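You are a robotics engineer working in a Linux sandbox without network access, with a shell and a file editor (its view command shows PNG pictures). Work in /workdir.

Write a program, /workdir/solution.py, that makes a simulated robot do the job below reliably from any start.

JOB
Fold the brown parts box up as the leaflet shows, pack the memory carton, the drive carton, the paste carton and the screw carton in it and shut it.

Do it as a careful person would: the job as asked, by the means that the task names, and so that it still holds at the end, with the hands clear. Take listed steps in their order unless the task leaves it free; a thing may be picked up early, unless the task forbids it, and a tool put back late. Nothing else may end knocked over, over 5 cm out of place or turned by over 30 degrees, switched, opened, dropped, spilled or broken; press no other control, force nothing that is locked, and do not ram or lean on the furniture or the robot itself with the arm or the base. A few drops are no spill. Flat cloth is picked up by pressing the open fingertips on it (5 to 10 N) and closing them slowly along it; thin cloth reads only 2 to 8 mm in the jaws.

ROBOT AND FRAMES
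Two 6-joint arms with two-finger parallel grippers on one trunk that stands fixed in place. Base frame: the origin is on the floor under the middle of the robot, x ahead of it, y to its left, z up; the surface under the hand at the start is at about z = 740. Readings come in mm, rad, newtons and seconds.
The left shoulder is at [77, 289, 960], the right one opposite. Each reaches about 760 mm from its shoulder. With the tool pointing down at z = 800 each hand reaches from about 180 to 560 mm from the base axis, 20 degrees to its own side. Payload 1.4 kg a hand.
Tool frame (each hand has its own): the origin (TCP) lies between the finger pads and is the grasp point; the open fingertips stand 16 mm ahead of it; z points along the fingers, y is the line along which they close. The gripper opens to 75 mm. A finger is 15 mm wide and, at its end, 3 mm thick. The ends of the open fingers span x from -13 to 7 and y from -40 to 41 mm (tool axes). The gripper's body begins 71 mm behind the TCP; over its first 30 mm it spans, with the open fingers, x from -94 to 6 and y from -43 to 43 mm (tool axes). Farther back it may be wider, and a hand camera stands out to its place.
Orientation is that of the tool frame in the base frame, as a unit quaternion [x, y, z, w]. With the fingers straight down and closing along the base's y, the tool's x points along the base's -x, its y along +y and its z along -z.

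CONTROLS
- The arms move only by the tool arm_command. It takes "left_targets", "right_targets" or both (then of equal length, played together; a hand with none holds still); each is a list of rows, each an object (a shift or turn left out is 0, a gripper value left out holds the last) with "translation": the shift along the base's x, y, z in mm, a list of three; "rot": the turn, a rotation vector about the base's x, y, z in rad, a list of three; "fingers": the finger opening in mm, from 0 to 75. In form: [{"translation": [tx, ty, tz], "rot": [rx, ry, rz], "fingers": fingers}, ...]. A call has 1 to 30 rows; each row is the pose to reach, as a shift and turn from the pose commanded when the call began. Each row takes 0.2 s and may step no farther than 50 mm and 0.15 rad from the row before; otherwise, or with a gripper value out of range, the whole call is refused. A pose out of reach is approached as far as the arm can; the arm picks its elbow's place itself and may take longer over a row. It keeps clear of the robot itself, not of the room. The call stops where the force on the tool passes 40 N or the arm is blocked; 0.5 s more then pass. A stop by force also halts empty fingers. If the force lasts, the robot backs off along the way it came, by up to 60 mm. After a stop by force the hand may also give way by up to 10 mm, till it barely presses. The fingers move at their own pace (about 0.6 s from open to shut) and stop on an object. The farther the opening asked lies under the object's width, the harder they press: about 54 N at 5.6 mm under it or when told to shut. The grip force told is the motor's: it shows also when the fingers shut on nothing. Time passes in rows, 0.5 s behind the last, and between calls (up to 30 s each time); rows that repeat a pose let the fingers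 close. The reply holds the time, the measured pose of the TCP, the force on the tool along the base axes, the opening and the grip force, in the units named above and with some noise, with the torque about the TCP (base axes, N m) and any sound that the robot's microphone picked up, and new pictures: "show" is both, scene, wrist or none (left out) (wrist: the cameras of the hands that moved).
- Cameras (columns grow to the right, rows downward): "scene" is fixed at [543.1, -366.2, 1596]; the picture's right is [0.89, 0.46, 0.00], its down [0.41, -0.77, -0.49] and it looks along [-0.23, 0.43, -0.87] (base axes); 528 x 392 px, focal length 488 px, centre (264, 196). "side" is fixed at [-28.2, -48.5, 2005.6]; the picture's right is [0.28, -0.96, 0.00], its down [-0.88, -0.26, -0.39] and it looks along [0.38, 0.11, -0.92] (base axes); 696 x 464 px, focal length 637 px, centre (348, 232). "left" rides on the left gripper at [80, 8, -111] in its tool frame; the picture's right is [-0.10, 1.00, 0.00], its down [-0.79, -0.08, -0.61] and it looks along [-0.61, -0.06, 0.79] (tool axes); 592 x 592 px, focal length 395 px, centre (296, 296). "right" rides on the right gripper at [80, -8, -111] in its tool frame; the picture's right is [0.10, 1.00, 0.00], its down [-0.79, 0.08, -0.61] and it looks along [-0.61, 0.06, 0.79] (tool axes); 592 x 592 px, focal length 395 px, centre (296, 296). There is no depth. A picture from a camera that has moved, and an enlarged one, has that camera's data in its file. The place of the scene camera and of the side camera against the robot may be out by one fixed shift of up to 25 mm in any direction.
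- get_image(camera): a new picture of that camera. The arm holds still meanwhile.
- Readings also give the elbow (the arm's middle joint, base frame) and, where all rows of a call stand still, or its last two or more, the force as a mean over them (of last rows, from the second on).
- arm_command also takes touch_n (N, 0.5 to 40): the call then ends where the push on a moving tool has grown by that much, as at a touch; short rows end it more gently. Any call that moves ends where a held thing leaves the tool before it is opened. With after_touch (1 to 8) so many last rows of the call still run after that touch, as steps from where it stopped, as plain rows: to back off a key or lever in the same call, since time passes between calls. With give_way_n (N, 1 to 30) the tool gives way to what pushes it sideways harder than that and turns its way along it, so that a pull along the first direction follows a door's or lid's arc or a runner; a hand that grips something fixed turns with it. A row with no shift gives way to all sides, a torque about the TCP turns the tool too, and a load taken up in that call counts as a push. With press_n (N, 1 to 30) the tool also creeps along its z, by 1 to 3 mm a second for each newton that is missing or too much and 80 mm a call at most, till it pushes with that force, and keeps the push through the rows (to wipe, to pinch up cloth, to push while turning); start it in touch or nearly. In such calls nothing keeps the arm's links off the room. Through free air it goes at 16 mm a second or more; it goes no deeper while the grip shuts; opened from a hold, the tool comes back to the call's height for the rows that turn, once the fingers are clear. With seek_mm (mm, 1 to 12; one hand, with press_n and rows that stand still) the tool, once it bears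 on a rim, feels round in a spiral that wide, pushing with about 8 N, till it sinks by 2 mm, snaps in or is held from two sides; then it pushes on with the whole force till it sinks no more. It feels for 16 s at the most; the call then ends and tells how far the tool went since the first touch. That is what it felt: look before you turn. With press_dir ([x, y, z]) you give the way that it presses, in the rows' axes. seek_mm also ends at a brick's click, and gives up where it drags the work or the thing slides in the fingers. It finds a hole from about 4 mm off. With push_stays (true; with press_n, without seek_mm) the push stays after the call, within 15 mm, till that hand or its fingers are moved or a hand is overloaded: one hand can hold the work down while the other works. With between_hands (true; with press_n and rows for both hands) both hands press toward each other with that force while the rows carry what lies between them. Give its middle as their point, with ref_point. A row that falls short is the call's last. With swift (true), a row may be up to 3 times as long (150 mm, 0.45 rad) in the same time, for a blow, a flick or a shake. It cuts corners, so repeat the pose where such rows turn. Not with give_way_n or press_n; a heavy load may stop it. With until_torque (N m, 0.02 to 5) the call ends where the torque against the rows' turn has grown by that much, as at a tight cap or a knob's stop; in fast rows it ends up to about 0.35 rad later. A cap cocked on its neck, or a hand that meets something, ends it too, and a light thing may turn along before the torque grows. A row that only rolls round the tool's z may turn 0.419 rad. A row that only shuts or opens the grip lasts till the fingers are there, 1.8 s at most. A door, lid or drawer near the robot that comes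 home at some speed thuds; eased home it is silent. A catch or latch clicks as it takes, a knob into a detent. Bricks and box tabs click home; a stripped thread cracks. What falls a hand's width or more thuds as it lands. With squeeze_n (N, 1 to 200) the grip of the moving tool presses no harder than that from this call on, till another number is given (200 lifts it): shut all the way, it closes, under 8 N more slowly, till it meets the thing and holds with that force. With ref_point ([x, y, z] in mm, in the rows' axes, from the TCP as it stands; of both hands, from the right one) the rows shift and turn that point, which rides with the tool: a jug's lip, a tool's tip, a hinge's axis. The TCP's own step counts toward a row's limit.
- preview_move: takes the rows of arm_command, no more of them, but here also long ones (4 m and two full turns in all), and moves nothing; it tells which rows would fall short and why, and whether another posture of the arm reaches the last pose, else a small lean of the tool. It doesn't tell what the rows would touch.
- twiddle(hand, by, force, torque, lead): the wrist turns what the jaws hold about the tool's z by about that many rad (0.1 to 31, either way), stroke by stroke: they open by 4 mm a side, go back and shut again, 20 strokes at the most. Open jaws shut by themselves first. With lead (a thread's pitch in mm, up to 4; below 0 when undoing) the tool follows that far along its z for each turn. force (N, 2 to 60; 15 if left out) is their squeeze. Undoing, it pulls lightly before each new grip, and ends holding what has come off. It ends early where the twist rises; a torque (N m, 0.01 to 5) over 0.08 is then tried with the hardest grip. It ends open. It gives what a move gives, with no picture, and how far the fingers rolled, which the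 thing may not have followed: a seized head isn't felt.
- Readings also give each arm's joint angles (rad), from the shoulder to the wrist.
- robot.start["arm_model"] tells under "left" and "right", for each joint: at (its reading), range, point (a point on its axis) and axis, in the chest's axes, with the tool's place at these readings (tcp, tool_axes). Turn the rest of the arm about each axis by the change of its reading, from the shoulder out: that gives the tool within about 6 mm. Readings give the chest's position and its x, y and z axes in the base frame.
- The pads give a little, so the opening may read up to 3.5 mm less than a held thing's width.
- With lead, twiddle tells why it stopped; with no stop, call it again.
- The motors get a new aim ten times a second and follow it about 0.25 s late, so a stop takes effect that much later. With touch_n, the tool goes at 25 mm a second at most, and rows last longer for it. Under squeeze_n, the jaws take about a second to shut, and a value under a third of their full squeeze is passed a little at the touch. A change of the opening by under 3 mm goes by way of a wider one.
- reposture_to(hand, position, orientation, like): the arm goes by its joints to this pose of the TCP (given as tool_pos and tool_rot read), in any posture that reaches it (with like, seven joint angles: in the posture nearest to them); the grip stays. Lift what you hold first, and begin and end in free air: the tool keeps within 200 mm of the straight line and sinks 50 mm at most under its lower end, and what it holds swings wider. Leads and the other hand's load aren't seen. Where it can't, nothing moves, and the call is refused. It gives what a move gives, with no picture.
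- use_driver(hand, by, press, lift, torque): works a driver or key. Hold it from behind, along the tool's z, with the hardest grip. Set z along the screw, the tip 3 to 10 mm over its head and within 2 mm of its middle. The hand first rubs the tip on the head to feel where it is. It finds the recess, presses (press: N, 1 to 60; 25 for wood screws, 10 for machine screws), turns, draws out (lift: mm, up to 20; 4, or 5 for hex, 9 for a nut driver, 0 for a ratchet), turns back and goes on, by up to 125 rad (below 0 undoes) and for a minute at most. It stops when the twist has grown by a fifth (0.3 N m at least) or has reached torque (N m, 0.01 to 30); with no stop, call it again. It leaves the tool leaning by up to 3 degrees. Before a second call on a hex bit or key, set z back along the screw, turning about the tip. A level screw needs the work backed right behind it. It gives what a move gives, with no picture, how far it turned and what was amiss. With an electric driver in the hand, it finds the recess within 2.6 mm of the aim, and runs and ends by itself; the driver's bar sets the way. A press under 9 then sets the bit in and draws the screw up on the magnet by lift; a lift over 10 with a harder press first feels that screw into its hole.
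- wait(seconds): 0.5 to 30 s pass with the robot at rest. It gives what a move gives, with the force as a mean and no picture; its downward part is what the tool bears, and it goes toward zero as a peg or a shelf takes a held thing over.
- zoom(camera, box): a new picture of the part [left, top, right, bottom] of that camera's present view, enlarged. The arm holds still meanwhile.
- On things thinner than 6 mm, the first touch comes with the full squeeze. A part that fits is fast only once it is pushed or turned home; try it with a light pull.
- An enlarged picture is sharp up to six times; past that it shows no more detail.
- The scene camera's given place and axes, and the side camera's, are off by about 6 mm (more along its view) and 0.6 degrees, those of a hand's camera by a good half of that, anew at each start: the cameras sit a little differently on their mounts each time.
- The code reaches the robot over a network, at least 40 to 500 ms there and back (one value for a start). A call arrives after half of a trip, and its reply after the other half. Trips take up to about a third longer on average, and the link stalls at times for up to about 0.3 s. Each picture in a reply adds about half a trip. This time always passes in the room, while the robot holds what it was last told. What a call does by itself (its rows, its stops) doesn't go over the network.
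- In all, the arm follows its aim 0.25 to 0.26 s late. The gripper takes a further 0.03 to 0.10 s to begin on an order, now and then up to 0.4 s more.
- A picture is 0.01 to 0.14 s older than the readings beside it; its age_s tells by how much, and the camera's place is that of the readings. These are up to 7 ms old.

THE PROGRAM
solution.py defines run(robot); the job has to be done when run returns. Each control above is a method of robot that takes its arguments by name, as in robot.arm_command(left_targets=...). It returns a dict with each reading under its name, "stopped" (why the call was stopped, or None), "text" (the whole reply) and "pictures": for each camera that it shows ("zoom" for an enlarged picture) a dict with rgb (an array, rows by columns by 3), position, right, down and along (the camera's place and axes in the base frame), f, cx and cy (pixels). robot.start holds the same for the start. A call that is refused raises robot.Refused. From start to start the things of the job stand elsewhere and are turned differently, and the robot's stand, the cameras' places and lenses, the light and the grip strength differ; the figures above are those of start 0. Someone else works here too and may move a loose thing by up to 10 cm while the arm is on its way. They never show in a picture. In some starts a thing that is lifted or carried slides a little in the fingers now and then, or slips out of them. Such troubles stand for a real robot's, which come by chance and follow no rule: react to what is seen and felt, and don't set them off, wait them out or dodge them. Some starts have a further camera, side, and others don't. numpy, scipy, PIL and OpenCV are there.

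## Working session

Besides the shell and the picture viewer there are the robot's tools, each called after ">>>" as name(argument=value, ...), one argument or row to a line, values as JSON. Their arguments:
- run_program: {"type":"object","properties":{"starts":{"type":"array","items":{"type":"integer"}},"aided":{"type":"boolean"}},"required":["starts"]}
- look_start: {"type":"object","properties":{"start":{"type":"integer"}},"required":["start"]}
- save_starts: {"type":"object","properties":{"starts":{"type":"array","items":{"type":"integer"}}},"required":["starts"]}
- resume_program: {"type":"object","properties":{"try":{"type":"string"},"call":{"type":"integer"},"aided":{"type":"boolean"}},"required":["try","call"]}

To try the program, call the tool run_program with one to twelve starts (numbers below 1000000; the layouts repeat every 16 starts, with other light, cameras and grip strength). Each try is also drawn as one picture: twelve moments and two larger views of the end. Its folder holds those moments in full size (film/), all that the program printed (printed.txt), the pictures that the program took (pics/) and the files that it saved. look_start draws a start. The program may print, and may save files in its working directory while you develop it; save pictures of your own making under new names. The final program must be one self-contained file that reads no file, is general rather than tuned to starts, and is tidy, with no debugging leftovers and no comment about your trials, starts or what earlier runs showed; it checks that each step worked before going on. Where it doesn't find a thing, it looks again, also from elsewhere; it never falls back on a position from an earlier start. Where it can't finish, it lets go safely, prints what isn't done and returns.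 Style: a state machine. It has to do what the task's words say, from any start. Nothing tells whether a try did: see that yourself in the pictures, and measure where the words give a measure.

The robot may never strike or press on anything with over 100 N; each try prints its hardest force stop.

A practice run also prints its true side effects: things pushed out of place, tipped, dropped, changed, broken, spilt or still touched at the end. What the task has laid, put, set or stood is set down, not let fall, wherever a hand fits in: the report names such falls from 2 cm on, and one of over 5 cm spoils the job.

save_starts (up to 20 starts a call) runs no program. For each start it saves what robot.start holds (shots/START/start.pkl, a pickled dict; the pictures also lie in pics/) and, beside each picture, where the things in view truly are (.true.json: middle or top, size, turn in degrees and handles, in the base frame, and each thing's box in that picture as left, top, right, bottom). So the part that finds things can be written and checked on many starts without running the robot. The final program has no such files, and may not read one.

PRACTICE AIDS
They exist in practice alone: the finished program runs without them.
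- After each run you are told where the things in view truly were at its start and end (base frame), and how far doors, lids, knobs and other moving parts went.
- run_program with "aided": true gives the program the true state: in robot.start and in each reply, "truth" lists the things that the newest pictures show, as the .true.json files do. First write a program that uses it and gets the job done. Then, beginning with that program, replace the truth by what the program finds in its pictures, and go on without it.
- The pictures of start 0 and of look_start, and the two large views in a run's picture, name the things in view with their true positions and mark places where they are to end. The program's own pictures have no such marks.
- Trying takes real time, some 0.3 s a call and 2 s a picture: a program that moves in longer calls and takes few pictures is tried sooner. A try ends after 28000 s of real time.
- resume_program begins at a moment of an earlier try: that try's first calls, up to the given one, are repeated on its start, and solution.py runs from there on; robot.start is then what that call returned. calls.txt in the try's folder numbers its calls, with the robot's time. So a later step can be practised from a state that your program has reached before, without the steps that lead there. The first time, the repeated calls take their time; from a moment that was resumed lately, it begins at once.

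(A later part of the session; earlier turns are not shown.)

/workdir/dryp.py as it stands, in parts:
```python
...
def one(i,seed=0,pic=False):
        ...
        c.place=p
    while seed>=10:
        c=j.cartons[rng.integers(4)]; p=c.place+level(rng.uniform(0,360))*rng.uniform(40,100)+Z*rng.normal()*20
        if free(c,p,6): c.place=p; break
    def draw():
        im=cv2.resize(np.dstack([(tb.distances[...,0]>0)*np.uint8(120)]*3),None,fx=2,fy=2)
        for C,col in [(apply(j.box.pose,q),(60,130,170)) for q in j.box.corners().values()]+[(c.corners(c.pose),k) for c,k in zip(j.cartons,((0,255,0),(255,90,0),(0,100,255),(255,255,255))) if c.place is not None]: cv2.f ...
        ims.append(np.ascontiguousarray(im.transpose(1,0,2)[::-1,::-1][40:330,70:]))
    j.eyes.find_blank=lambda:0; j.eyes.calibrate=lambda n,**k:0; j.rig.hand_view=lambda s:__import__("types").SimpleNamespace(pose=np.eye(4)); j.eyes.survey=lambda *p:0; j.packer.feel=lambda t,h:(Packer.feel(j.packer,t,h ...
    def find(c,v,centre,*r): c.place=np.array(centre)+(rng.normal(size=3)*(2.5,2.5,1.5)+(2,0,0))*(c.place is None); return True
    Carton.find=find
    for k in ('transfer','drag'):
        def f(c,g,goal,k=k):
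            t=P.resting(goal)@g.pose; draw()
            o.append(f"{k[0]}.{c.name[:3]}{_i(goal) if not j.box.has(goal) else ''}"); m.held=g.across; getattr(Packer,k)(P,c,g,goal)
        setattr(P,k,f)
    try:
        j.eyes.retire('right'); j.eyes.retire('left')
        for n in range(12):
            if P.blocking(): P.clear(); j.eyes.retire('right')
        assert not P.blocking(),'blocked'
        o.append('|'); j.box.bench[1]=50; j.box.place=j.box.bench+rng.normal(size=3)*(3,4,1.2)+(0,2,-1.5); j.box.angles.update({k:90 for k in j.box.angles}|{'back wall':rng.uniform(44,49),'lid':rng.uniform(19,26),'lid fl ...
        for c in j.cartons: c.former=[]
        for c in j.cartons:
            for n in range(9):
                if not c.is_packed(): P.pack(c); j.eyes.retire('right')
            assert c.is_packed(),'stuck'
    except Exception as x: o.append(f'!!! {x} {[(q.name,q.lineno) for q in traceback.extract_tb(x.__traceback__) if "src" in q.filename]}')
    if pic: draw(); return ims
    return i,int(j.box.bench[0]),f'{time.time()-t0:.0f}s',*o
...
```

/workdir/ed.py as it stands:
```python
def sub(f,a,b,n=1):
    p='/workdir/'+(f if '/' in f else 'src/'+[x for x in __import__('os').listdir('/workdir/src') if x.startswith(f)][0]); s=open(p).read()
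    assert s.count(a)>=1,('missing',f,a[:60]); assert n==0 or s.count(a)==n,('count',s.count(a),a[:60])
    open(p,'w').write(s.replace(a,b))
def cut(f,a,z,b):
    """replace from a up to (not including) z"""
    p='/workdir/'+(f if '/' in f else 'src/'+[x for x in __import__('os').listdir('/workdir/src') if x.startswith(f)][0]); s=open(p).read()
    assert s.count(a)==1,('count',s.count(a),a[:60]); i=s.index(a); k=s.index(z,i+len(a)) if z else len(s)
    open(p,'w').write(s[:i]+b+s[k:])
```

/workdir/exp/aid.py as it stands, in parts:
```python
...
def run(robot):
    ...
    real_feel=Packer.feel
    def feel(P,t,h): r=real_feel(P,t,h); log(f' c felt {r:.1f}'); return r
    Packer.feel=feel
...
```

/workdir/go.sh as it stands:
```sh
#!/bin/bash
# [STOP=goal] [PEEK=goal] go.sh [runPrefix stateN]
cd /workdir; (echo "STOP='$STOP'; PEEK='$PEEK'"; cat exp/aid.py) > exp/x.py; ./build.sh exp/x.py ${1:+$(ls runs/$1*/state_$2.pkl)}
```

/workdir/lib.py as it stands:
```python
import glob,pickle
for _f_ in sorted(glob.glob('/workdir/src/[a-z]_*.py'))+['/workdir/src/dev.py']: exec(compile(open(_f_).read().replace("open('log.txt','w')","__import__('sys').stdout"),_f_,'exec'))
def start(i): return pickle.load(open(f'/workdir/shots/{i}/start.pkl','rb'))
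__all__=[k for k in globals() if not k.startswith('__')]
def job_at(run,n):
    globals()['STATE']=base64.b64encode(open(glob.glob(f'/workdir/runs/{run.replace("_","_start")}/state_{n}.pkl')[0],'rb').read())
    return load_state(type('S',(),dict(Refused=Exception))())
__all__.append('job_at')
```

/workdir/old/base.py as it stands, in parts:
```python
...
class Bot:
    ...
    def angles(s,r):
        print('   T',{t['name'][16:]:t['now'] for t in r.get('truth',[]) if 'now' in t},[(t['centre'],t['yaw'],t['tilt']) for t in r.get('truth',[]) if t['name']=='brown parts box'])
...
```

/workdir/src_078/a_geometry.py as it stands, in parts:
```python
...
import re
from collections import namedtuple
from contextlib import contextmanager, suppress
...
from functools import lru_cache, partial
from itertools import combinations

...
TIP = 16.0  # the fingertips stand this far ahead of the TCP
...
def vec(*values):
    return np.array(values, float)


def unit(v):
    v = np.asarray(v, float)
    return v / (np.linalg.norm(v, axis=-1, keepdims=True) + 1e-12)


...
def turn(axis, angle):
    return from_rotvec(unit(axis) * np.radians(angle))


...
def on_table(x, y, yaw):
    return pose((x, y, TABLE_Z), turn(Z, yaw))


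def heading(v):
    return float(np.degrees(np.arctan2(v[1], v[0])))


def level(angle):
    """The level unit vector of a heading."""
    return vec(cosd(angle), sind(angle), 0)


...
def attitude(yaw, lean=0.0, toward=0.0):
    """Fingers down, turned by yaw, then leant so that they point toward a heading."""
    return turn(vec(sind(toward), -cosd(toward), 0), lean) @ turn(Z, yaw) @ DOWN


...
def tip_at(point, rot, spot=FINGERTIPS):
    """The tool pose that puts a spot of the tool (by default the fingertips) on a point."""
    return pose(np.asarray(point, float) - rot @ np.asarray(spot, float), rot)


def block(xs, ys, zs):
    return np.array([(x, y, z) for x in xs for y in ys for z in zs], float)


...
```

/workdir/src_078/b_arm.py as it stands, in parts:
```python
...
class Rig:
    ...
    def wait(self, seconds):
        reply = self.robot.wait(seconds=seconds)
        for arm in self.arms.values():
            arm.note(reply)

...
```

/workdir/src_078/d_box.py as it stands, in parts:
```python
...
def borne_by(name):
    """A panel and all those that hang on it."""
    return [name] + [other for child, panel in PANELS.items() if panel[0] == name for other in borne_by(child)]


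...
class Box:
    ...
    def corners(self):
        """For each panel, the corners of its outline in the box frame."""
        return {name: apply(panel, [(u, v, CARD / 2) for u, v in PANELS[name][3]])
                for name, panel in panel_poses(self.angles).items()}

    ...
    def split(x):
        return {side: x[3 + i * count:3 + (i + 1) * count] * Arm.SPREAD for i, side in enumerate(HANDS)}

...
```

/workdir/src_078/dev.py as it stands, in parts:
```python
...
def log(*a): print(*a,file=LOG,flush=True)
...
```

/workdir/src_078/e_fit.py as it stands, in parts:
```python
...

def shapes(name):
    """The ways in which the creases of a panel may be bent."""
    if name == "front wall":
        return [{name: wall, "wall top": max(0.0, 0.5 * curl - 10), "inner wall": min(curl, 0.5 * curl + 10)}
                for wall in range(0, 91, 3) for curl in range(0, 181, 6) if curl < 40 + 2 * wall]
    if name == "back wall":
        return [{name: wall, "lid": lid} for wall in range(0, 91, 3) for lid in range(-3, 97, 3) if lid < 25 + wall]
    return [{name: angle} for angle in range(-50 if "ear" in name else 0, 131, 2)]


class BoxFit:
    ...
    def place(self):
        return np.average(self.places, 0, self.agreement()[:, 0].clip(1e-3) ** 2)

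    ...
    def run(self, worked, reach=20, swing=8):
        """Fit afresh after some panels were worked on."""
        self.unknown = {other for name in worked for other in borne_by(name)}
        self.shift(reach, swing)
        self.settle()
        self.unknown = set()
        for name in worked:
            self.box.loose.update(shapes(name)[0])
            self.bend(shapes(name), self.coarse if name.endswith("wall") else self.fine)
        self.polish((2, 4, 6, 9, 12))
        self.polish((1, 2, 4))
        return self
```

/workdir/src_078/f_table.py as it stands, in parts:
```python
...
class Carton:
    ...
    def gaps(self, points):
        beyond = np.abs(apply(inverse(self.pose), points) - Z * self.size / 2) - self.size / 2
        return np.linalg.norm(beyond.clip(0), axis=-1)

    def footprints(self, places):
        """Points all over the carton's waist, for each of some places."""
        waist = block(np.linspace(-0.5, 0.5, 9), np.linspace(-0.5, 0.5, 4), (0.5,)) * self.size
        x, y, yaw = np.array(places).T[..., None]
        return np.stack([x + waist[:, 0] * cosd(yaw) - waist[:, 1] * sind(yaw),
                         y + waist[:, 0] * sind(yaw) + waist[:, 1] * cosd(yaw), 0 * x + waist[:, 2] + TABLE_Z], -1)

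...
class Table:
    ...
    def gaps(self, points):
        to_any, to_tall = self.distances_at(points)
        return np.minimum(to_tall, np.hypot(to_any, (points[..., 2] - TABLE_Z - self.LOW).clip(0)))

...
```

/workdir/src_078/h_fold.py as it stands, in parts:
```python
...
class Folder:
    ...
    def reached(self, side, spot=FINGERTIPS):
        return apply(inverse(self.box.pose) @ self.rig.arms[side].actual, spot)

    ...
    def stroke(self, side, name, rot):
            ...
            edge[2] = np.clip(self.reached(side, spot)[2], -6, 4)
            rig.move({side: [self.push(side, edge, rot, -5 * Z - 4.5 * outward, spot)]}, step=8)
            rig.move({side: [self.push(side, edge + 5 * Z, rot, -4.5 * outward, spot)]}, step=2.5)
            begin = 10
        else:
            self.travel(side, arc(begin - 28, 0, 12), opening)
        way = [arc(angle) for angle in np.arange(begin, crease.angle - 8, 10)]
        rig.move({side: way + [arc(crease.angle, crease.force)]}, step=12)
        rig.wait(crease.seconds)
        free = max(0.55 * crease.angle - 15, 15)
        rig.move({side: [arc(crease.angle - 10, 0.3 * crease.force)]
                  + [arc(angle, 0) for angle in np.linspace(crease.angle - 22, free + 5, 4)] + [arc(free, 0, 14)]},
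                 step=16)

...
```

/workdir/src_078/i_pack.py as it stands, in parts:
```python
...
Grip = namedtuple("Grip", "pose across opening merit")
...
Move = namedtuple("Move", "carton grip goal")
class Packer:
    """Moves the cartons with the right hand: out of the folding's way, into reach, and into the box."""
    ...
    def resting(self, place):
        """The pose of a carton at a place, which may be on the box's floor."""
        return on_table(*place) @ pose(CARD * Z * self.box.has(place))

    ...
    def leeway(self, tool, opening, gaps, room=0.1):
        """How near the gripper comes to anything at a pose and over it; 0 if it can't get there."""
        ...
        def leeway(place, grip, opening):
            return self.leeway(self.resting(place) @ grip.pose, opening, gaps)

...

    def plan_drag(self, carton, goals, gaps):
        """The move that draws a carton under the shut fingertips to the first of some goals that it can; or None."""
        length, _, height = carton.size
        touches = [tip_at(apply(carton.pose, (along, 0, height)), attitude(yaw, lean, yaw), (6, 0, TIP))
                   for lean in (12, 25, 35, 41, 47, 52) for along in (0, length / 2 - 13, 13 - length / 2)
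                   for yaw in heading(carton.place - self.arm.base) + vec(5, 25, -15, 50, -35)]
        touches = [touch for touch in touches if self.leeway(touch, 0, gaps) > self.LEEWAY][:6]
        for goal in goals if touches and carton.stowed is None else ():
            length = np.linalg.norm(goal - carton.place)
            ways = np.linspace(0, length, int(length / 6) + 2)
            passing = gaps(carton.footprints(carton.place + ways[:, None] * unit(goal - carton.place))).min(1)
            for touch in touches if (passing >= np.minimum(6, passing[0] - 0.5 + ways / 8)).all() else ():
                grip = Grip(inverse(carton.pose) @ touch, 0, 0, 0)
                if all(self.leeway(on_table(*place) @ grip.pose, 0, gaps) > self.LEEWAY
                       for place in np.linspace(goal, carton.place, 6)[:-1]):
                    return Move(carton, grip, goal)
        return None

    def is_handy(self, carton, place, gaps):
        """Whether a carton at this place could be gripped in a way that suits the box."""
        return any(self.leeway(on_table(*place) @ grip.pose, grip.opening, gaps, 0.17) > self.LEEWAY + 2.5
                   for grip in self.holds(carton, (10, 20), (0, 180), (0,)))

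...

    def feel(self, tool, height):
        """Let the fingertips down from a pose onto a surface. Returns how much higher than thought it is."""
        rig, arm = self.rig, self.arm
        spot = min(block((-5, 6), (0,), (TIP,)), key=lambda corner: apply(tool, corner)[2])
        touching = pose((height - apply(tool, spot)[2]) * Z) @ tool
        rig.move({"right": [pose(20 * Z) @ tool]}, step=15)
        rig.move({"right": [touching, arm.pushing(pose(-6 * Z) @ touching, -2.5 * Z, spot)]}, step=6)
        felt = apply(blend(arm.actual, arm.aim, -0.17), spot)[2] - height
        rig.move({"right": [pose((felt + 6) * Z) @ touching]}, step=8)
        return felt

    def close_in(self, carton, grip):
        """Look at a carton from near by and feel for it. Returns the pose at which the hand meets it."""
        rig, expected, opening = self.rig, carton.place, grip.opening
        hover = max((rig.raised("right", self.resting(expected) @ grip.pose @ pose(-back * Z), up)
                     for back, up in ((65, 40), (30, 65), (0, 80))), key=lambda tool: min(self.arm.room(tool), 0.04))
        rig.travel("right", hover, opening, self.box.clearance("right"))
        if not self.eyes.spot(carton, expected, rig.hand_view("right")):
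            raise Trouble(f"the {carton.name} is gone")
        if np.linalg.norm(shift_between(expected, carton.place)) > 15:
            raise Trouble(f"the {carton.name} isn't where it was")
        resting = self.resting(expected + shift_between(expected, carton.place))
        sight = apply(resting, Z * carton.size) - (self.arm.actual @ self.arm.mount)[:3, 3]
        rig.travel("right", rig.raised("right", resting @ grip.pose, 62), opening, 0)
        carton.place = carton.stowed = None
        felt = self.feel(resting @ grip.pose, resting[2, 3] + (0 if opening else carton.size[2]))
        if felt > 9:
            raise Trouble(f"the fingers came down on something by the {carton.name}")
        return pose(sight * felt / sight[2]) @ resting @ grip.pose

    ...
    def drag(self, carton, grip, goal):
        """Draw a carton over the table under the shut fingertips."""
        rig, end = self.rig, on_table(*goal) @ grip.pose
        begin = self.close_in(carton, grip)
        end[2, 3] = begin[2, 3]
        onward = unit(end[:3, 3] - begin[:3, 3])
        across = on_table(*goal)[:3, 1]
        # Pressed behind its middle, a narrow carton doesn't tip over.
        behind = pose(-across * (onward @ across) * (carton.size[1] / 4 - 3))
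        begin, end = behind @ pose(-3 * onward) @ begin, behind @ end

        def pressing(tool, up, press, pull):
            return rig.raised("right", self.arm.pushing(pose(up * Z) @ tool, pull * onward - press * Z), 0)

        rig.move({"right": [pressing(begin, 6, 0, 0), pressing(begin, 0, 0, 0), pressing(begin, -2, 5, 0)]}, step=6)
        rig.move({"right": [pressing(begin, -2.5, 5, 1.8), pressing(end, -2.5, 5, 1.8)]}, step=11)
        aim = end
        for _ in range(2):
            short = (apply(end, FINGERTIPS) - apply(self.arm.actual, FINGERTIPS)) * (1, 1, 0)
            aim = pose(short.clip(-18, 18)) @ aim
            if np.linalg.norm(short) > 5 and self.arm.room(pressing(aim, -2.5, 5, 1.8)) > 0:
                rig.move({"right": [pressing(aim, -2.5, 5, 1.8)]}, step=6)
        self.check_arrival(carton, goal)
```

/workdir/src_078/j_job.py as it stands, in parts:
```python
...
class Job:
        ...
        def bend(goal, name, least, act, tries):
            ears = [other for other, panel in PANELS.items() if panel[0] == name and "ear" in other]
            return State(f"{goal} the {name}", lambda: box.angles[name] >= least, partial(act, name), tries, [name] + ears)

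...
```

View /workdir/pics/m.png

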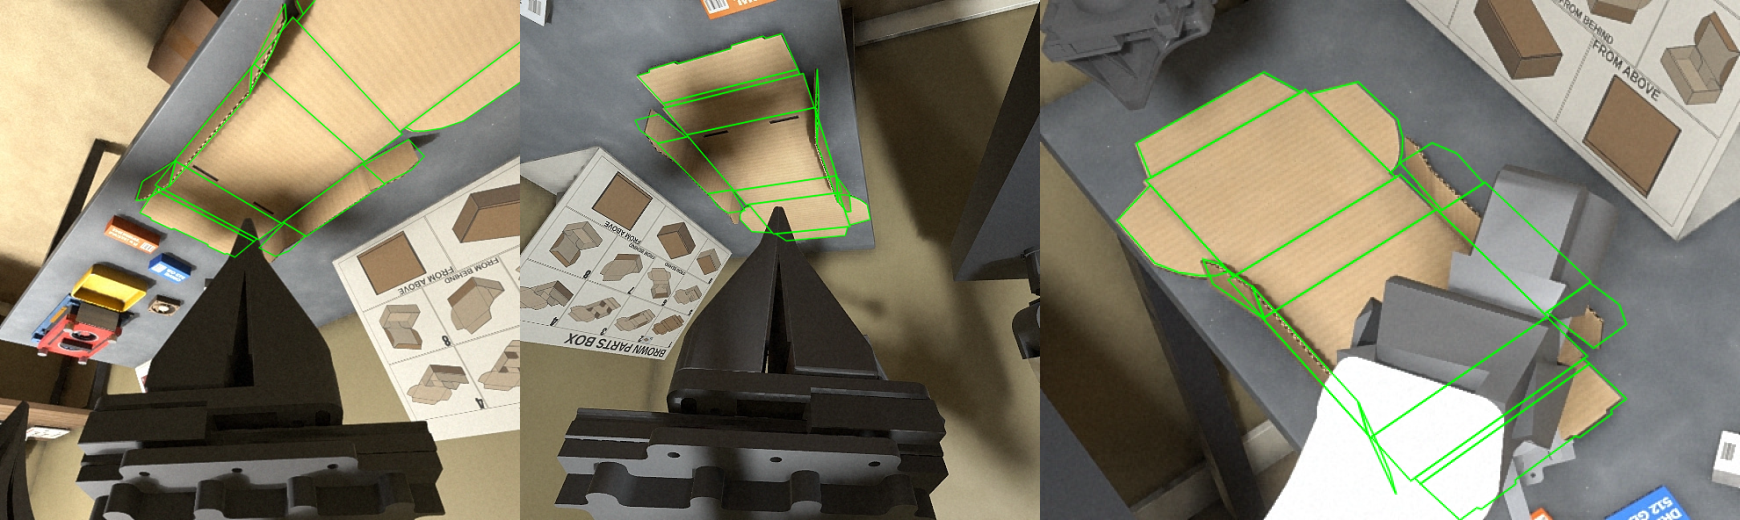

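```bash
cd /workdir && cat > tries.py <<'E'
import glob,re,sys,collections
T=collections.defaultdict(list)
for r in sorted(glob.glob(f'runs/{sys.argv[1]}*/log.txt')):
    C=collections.Counter(m[1] for l in open(r) for m in [re.match(r'#\d+ \d+s (.*) -> \[',l)] if m)
    for k,v in C.items(): T[k].append((v,r.split('start')[1].split('/')[0]))
for k,v in T.items():
    c=collections.Counter(n for n,_ in v)
    if max(c)>1: print(k,dict(sorted(c.items())),[s for n,s in sorted(v)[-2:]])
E
python3 tries.py '07[458]'
```

```text
lay the blank straight {1: 6, 2: 13, 3: 9} ['91', '97']
loosen the wall top {1: 27, 2: 1} ['99', '65']
loosen the right side {1: 26, 2: 2} ['102', '64']
raise the left side {1: 27, 2: 1} ['99', '92']
raise the right side {1: 27, 6: 1} ['99', '101']
roll in the inner wall {1: 26, 4: 1} ['99', '85']
bring the lid into reach {1: 25, 2: 1} ['99', '105']
loosen the left lid wing {1: 24, 2: 2} ['78', '87']
loosen the lid flap {1: 25, 2: 1} ['99', '67']
raise the back wall {2: 26} ['98', '99']
pack the memory carton {1: 24, 2: 2} ['65', '97']
pack the drive carton {1: 20, 2: 4, 3: 1, 4: 1} ['84', '73']
pack the paste carton {1: 16, 2: 5, 3: 1, 5: 1, 9: 3} ['90', '93']
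pack the screw carton {1: 16, 2: 3, 3: 2, 9: 1, 14: 1} ['84', '102']
shut the lid {1: 19, 2: 2} ['92', '98']
clear room for folding {1: 12, 2: 3, 3: 3, 4: 3, 7: 1} ['90', '106']
```

```bash
cd /workdir && python3 - <<'E'
from ed import *
cut('i','''    def plan_drag(self''','''    def is_handy(''','''    def touches(self, carton):
        """Ways to set one finger on a carton, rolled onto its rubber pad, while the other hangs beside it."""
        length, _, height = carton.size
        outward = heading(carton.place - self.arm.base) - carton.place[2]
        for lean, along, swing in product((12, 25, 35, 41, 47, 52), (0, length / 2 - 14, 14 - length / 2), (5, 25, -15, 50, -35)):
            point, yaw = vec(along, 0, height), outward + swing
            beside = (carton.corners(np.eye(4)) - point) @ level(yaw + 90)
            for opening, finger in sorted((round(10 - (finger * beside).min()), finger) for finger in (-1, 1)):
                if opening < 60:
                    rot = turn(level(yaw), 9 * finger) @ attitude(yaw, lean, yaw)
                    yield Grip(tip_at(point, rot, (6, finger * opening / 2, TIP)), 0, opening, 0)

    def plan_drag(self, carton, goals, gaps):
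        """The move that draws a carton under a fingertip to the first of some goals that it can; or None."""
        def is_clear(grip, places):
            return all(self.leeway(on_table(*place) @ grip.pose, grip.opening, gaps) > self.LEEWAY for place in places)

        grips = deque(islice((grip for grip in self.touches(carton) if is_clear(grip, [carton.place])), 10))
        grips.rotate(-3 * sum(np.linalg.norm((former - carton.place)[:2]) < 15 for former in carton.former))
        for goal in goals if grips and carton.stowed is None else ():
            length = np.linalg.norm(goal - carton.place)
            ways = np.linspace(0, length, int(length / 6) + 2)
            passing = gaps(carton.footprints(carton.place + ways[:, None] * unit(goal - carton.place))).min(1)
            for grip in grips if (passing >= np.minimum(6, passing[0] - 0.5 + ways / 8)).all() else ():
                if is_clear(grip, np.linspace(goal, carton.place, 6)[:-1]):
                    return Move(carton, grip, goal)
        return None

''')
sub('a','from collections import namedtuple','from collections import deque, namedtuple')
sub('a','from itertools import combinations','from itertools import combinations, islice, product')
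sub('i','''    def feel(self, tool, height):
        """Let the fingertips down from a pose onto a surface. Returns how much higher than thought it is."""
        rig, arm = self.rig, self.arm
        spot = min(block((-5, 6), (0,), (TIP,)), key''','''    def feel(self, tool, height, aside):
        """Let a fingertip, or both, down from a pose onto a surface. Returns how much higher than thought it is."""
        rig, arm = self.rig, self.arm
        spot = min(block((-5, 6), (aside * np.sign(tool[2, 1]),), (TIP,)), key''')
sub('i','''        felt = self.feel(resting @ grip.pose, resting[2, 3] + (0 if opening else carton.size[2]))
''','''        height, aside = (0, 0) if grip.across else (carton.size[2], opening / 2)
        felt = self.feel(resting @ grip.pose, resting[2, 3] + height, aside)
''')
sub('i','Draw a carton over the table under the shut fingertips.','Draw a carton over the table under a fingertip.')
sub('i','''            if np.linalg.norm(short) > 5 and self.arm.room''','''            if short @ onward > 5 and self.arm.room''')
sub('./exp/aid.py','def feel(P,t,h): r=real_feel(P,t,h)','def feel(P,*a): r=real_feel(P,*a)')
sub('./dryp.py','lambda t,h:(Packer.feel(j.packer,t,h)','lambda *a:(Packer.feel(j.packer,*a)')
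# sides with their ears
sub('e','''def shapes(name):
    """The ways in which the creases of a panel may be bent."""
''','''def shapes(name, angles):
    """The ways in which the creases of a panel may be bent."""
    ears = [ear for ear in borne_by(name)[1:] if "ear" in ear and angles[ear] < 20]
    if ears:
        return [{name: side, **dict.fromkeys(ears, ear)} for side in range(0, 111, 2) for ear in (0, -8, -14, -22)
                if side > 66 or not ear]
''')
sub('e','''            self.box.loose.update(shapes(name)[0])
            self.bend(shapes(name), self''','''            changes = shapes(name, self.angles)
            self.box.loose.update(changes[0])
            self.bend(changes, self''')
sub('h','''        rig.wait(crease.seconds)
''','''        lever = self.reached(side, spot) - hinge
        if abs(heading((lever @ outward, lever[2])) - crease.angle) < 14:
            self.box.angles[name] = 0.6 * crease.angle
        rig.wait(crease.seconds)
''')
E
grep -h -B1 -A0 "" /dev/null; python3 - <<'E'
import glob,re,numpy as np
for g,h,o in (('raise the left side',(-86.7,32),(-1,0)),('raise the right side',(86.7,42),(1,0)),('crease the left lid',(-81.5,0),(-1,0)),('crease the right lid',(81.5,0),(1,0)),('crease the lid flap',(0,253),(0,1))):
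    out=[]
    for r in sorted(glob.glob('/workdir/runs/078*/log.txt'))[:6]:
        L=open(r).read().split('\n'); e=[i for i,l in enumerate(L) if re.match(r'#\d+ \d+s '+g,l)]
        if e:
            T=[l for l in L[e[0]-16:e[0]] if ' l tip' in l and ' g5' in l]; out.append(T[-2].split()[3]+T[-2].split()[-1])
    print(g,*out)
E
OMP_NUM_THREADS=1 python3 tfit.py 078_start101 | cut -c1-500; STOP="see that" ./go.sh 078_start102 583
```

```text
raise the left side tip(-25.2,31.7,27.0)dz-6.5 tip(-24.7,32.5,26.6)dz-6.9 tip(-25.0,31.6,26.8)dz-6.7 tip(-24.9,32.8,26.1)dz-6.8 tip(-25.1,32.1,26.2)dz-6.4 tip(-25.6,30.5,27.2)dz-6.7
raise the right side tip(20.3,42.1,26.7)dz-8.0 tip(19.7,40.8,26.7)dz-8.0 tip(20.0,40.2,27.5)dz-8.2 tip(19.6,40.5,27.5)dz-8.0 tip(18.0,40.0,27.3)dz-8.7 tip(19.4,41.1,27.4)dz-8.3
crease the left lid tip(-24.2,208.4,14.5)dz-6.4 tip(-25.7,208.9,14.3)dz-6.2 tip(-24.4,208.2,14.8)dz-6.5 tip(-23.2,208.5,14.1)dz-6.7 tip(-25.2,208.5,15.0)dz-6.4
crease the right lid tip(22.6,208.9,14.8)dz-7.3 tip(22.1,208.2,14.2)dz-7.1 tip(22.2,208.2,14.8)dz-6.9 tip(21.6,208.6,15.7)dz-7.0 tip(22.7,208.6,15.1)dz-6.5
crease the lid flap tip(-1.4,216.2,33.2)dz-7.3 tip(1.5,217.4,34.3)dz-6.8 tip(0.7,217.4,32.8)dz-7.3 tip(1.1,217.9,32.8)dz-6.9 tip(0.1,218.2,34.4)dz-6.9
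078_start101 n=15 t=14 141 WT8/3 | 156 LB3/0
```

>>> resume_program(
  try="078_start102",
  call=583,
  aided=true,
)

```text
start 102: the program ran to its end; ended at 1110 s after 37 calls; force stops 0; side effects: none; picture: runs/079_start102/film.png
truly, at the start (base frame, mm): brown parts box middle [504.0, 215.0, 741.0], turned -1.0 degrees; memory carton middle [578.0, -2.0, 749.0], turned -85.0 degrees; brown parts box inside top [504.0, 217.0, 743.0], turned -1.0 degrees; drive carton middle [429.0, -104.0, 749.0], turned 42.0 degrees; paste carton middle [681.0, -44.0, 750.0], turned 170.0 degrees; screw carton middle [702.0, -162.0, 750.0], turned 10.0 degrees; yellow tray middle [455.0, -230.0, 752.0], turned -90.0 degrees; brown parts box left side middle [393.0, 217.0, 741.0], turned to 0.0 degrees (shut 90.0, open 0.0); brown parts box left front ear middle [391.0, 120.0, 741.0], turned to -0.0 degrees (shut 90.0, open 0.0); thumb screw middle [433.0, -340.0, 789.0], turned -90.0 degrees; brown parts box left back ear middle [395.0, 313.0, 741.0], turned to 0.0 degrees (shut 90.0, open 0.0); brown parts box inner wall middle [501.0, 64.0, 741.0], turned to -0.0 degrees (shut 90.0, open 0.0); brown parts box wall top middle [502.0, 91.0, 741.0], turned to -0.0 degrees (shut 90.0, open 0.0); thumb screw middle [517.0, -340.0, 789.0], turned -90.0 degrees; cracked fan middle [565.0, -235.0, 747.0], turned -82.0 degrees; brown parts box front wall middle [502.0, 119.0, 741.0], turned to -0.0 degrees (shut 90.0, open 0.0)
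truly, at the end (base frame, mm): brown parts box middle [438.0, 50.0, 741.0], turned -2.0 degrees; memory carton middle [471.0, 72.0, 752.0], turned 178.0 degrees; brown parts box inside top [438.0, 51.0, 743.0], turned -2.0 degrees; drive carton middle [400.0, 80.0, 752.0], turned 87.0 degrees; paste carton middle [410.0, 24.0, 753.0], turned 178.0 degrees; screw carton middle [480.0, 21.0, 753.0], turned 87.0 degrees; brown parts box lid flap middle [443.0, 194.0, 917.0], turned to 57.7 degrees (shut 90.0, open 0.0); brown parts box left lid wing middle [363.0, 167.0, 849.0], turned to 97.0 degrees (shut 90.0, open 0.0); brown parts box lid middle [443.0, 180.0, 839.0], turned to 20.5 degrees (shut 90.0, open 0.0); brown parts box wall top middle [436.0, -19.0, 791.0], turned to 80.5 degrees (shut 90.0, open 0.0); brown parts box left front ear middle [378.0, -17.0, 767.0], turned to 89.6 degrees (shut 90.0, open 0.0); brown parts box right lid wing middle [521.0, 162.0, 849.0], turned to 99.4 degrees (shut 90.0, open 0.0); brown parts box left back ear middle [381.0, 120.0, 767.0], turned to 89.7 degrees (shut 90.0, open 0.0); brown parts box front wall middle [436.0, -22.0, 766.0], turned to 89.5 degrees (shut 90.0, open 0.0); brown parts box inner wall middle [436.0, -15.0, 767.0], turned to 98.5 degrees (shut 90.0, open 0.0); brown parts box left side middle [351.0, 53.0, 766.0], turned to 88.8 degrees (shut 90.0, open 0.0)
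truly, parts that move: brown parts box left side turns from 90 (shut) to 0 (open) degrees: 0 at the start, 0 to 147.5 on the way, 88.8 at the end; brown parts box left front ear turns from 90 (shut) to 0 (open) degrees: -0 at the start, -31.2 to 153.4 on the way, 89.6 at the end; brown parts box left back ear turns from 90 (shut) to 0 (open) degrees: 0 at the start, -27.2 to 155.2 on the way, 89.7 at the end; brown parts box inner wall turns from 90 (shut) to 0 (open) degrees: -0 at the start, -0 to 103 on the way, 98.5 at the end; brown parts box wall top turns from 90 (shut) to 0 (open) degrees: -0 at the start, -0.1 to 97.8 on the way, 80.5 at the end; brown parts box front wall turns from 90 (shut) to 0 (open) degrees: -0 at the start, -0.2 to 90.5 on the way, 89.5 at the end; brown parts box left lid wing turns from 90 (shut) to 0 (open) degrees: 0 at the start, 0 to 166.1 on the way, 97 at the end; brown parts box back wall turns from 90 (shut) to 0 (open) degrees: -0 at the start, -0.7 to 90.5 on the way, 46.9 at the end
```

```bash
cd /workdir && grep -v " T " runs/079_start102/log.txt | cut -c1-100 | sed -n 2,17p
grep -B12 -A12 "the load left" runs/078*/log.txt | grep -v " T " | cut -c9-130 | sed 's/log.txt.//' | head -28
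```

```text
 c#586 drag screw to (451,-130,12) y44 l36
 #587 1061s r tip(215.8,-203.0,113.2) lag(-3,-0,-0) F(-8,-1,-0) g31.0/0 dz-4.9
 c#588 screw (696,-168,9)  true (702,-162,750,10,0)
 #589 1063s r tip(252.2,-194.3,82.9) lag(-0,-1,-0) F(-12,-3,-0) g31.0/0 dz-4.9
 #590 1064s r tip(252.9,-195.0,43.5) lag(1,-1,3) F(2,-0,2) g31.0/0 dz-4.8
 #591 1066s r tip(249.4,-193.6,16.1) lag(4,1,7) F(5,2,5) g31.0/0 dz-4.8
 #592 1067s r tip(251.0,-194.3,20.8) lag(-1,-1,-3) F(-5,-1,-1) g31.0/0 dz-4.8
 c felt -3.6
 #593 1069s r tip(258.5,-193.4,15.7) lag(11,3,12) F(8,2,6) g31.1/0 dz-4.8
 #594 1075s r tip(12.4,-168.1,17.8) lag(25,5,14) F(6,0,5) g31.4/1 dz-5.5
 #595 1076s r tip(5.6,-167.1,17.9) lag(24,5,14) F(4,-0,5) g31.4/1 dz-5.5
 #596 1078s r tip(4.6,-167.8,71.0) lag(-1,-1,-2) F(1,-1,-2) g31.0/0 dz-5.6
 #597 1080s r tip(-11.3,-195.9,224.0) lag(0,-2,-2) F(-2,-0,-1) g0.0/39 dz-0.0
 c#598 screw (454,-132,12)  true (457,-129,750,12,0)
 #599 1083s r tip(-113.6,-164.7,241.1) lag(-0,-1,-1) F(3,1,1) g0.0/39 dz0.0
#602 1083s pack the screw carton -> [436.4  50.3  -2. ] LS=90 RS=90 LF=90 RF=90 LB=94 RB=91 FW=90 WT
_start104/ c#66 screw (521,-4,87)  true (519,-1,750,-93,0)
_start104/ #67 96s r tip(98.8,-234.8,69.7) lag(-1,0,1) F(-1,-1,1) g51.7/0 dz-0.0
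_start104/ #68 98s r tip(99.3,-234.5,29.1) lag(-0,1,2) F(-3,-2,2) g51.7/0 dz0.1
_start104/ #69 100s r tip(98.9,-235.9,-2.4) lag(1,1,4) F(7,5,6) g51.7/0 dz0.0
_start104/ #70 101s r tip(98.6,-235.4,1.3) lag(-1,-0,-3) F(-2,-1,-2) g51.7/0 dz0.2
_start104/ c felt -3.7
_start104/ #71 102s r tip(102.1,-231.6,4.1) lag(2,1,1) F(-7,-5,1) g51.7/0 dz-0.3
_start104/ #72 104s r tip(101.8,-232.1,4.0) lag(2,1,1) F(7,4,2) g33.5/22 dz-0.3
_start104/ #73 108s r tip(-112.9,-275.1,28.9) lag(-1,-0,2) F(-1,-1,2) g33.8/0 dz-0.0
_start104/ #74 110s r tip(-113.5,-276.5,22.9) lag(-1,-2,17) F(-2,-1,-0) g10.1/0 dz0.1
_start104/   !#74 stopped in row 3 (right hand): the held thing left the tool; the commanded pose is now the measu
_start104/While trying to clear room for folding: the load left the fingers
_start104/ #75 111s r tip(-112.7,-276.4,23.3) lag(1,0,0) F(0,1,0) g22.4/0 dz0.1
_start104/ #76 112s r tip(-112.8,-276.7,38.3) lag(0,-0,0) F(-0,0,-2) g22.4/0 dz0.1
_start104/ #77 115s r tip(-117.2,-307.1,241.6) lag(2,-0,-1) F(0,-0,-2) g0.0/41 dz-0.0
_start104/#82 116s clear room for folding -> [383.1 211.7   9.9]  q0.36 t0 
_start104/ #83 120s r tip(-115.1,-431.0,227.7) lag(-0,1,-0) F(-4,-2,-3) g0.0/41 dz0.0
_start104/ #85 123s r tip(-80.6,-285.8,227.9) lag(-1,1,-0) F(-4,-3,-2) g0.0/40 dz0.0
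_start104/ #87 125s r tip(64.1,-304.1,213.0) lag(1,0,2) F(-7,-4,-3) g0.0/40 dz0.0
_start104/ #89 127s r tip(52.9,-453.2,213.0) lag(-2,-0,-2) F(7,1,3) g0.0/40 dz-0.0
```

```bash
cd /workdir && sed -i 's/for n in range(9):/for n in range(14):/' dryp.py; (OMP_NUM_THREADS=1 timeout 570 python3 dryp.py "[0,10,11,12]" > /tmp/a.txt &  OMP_NUM_THREADS=1 timeout 570 python3 dryp.py "[13,14,15,16]" > /tmp/b.txt; wait); cat /tmp/a.txt /tmp/b.txt | cut -c1-200
```

```text
0 0 395 2s | t.mem t.dri t.pas t.scr
0 1 395 3s t.scr | d.mem t.mem t.dri t.pas t.scr
0 2 395 2s | t.mem t.dri t.pas t.scr t.scr
0 3 436 3s | t.mem t.dri d.pas t.pas t.scr t.scr
0 4 395 3s t.mem | t.mem d.dri t.dri t.pas t.scr
0 5 424 3s t.pas | t.scr d.mem t.mem t.dri t.pas t.scr
0 6 426 5s d.mem | t.mem t.dri d.pas t.pas d.scr t.scr
0 7 436 5s t.mem d.pas t.dri | t.mem t.dri t.pas t.scr
0 8 395 4s t.mem t.scr | t.mem t.dri t.pas t.scr
0 9 395 4s t.pas t.dri t.mem | t.mem t.dri t.pas d.scr t.scr
0 10 395 4s t.dri t.mem t.pas t.scr | t.mem t.mem t.dri t.pas t.scr
0 11 436 3s | t.mem d.dri t.dri t.pas d.scr t.scr
0 12 395 3s t.scr t.mem | t.mem t.dri t.pas t.scr
0 13 395 2s t.dri | t.mem t.dri t.pas t.scr
0 14 395 6s | t.mem t.dri d.pas t.pas t.scr t.scr
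0 15 436 4s t.pas | t.mem t.dri t.pas d.scr t.scr
10 10 395 28s t.dri t.scr | d.pas t.dri t.scr d.pas d.scr t.dri t.pas t.scr t.dri d.scr t.dri t.pas d.pas t.scr !!! stuck []
[ 0  0  0  0  2 18 25 11  5  2  0  0  0  0  0  0  0  1]
[ 0  0  0  0  3 12 18 17 10  1  3]
```

```bash
cd /workdir && ls && wc -l src/*.py
```

```text
__pycache__
an.py
an2.py
an3.py
anp.py
build.sh
dry.py
dryp.py
ds.py
ed.py
errors.pkl
errs.py
exp
fits.pkl
go.sh
good_074.py
lay.py
layouts.pkl
lib.py
mont.py
old
pics
rect.py
rolls.py
runs
s2.py
s3.py
seg.sh
shots
show.sh
solution.py
src
src_073
src_074
src_078
srch.py
start0
stow.py
sum.sh
tcar.py
tear.py
tfit.py
tfp.py
tries.py
tsta.py
ttab.py
vc.py
vr.py
vw.py
   151 src/a_geometry.py
   262 src/b_arm.py
    84 src/c_view.py
   274 src/d_box.py
    74 src/dev.py
   180 src/e_fit.py
   192 src/f_table.py
   161 src/g_eyes.py
   421 src/h_fold.py
   311 src/i_pack.py
   143 src/j_job.py
  2253 total
```

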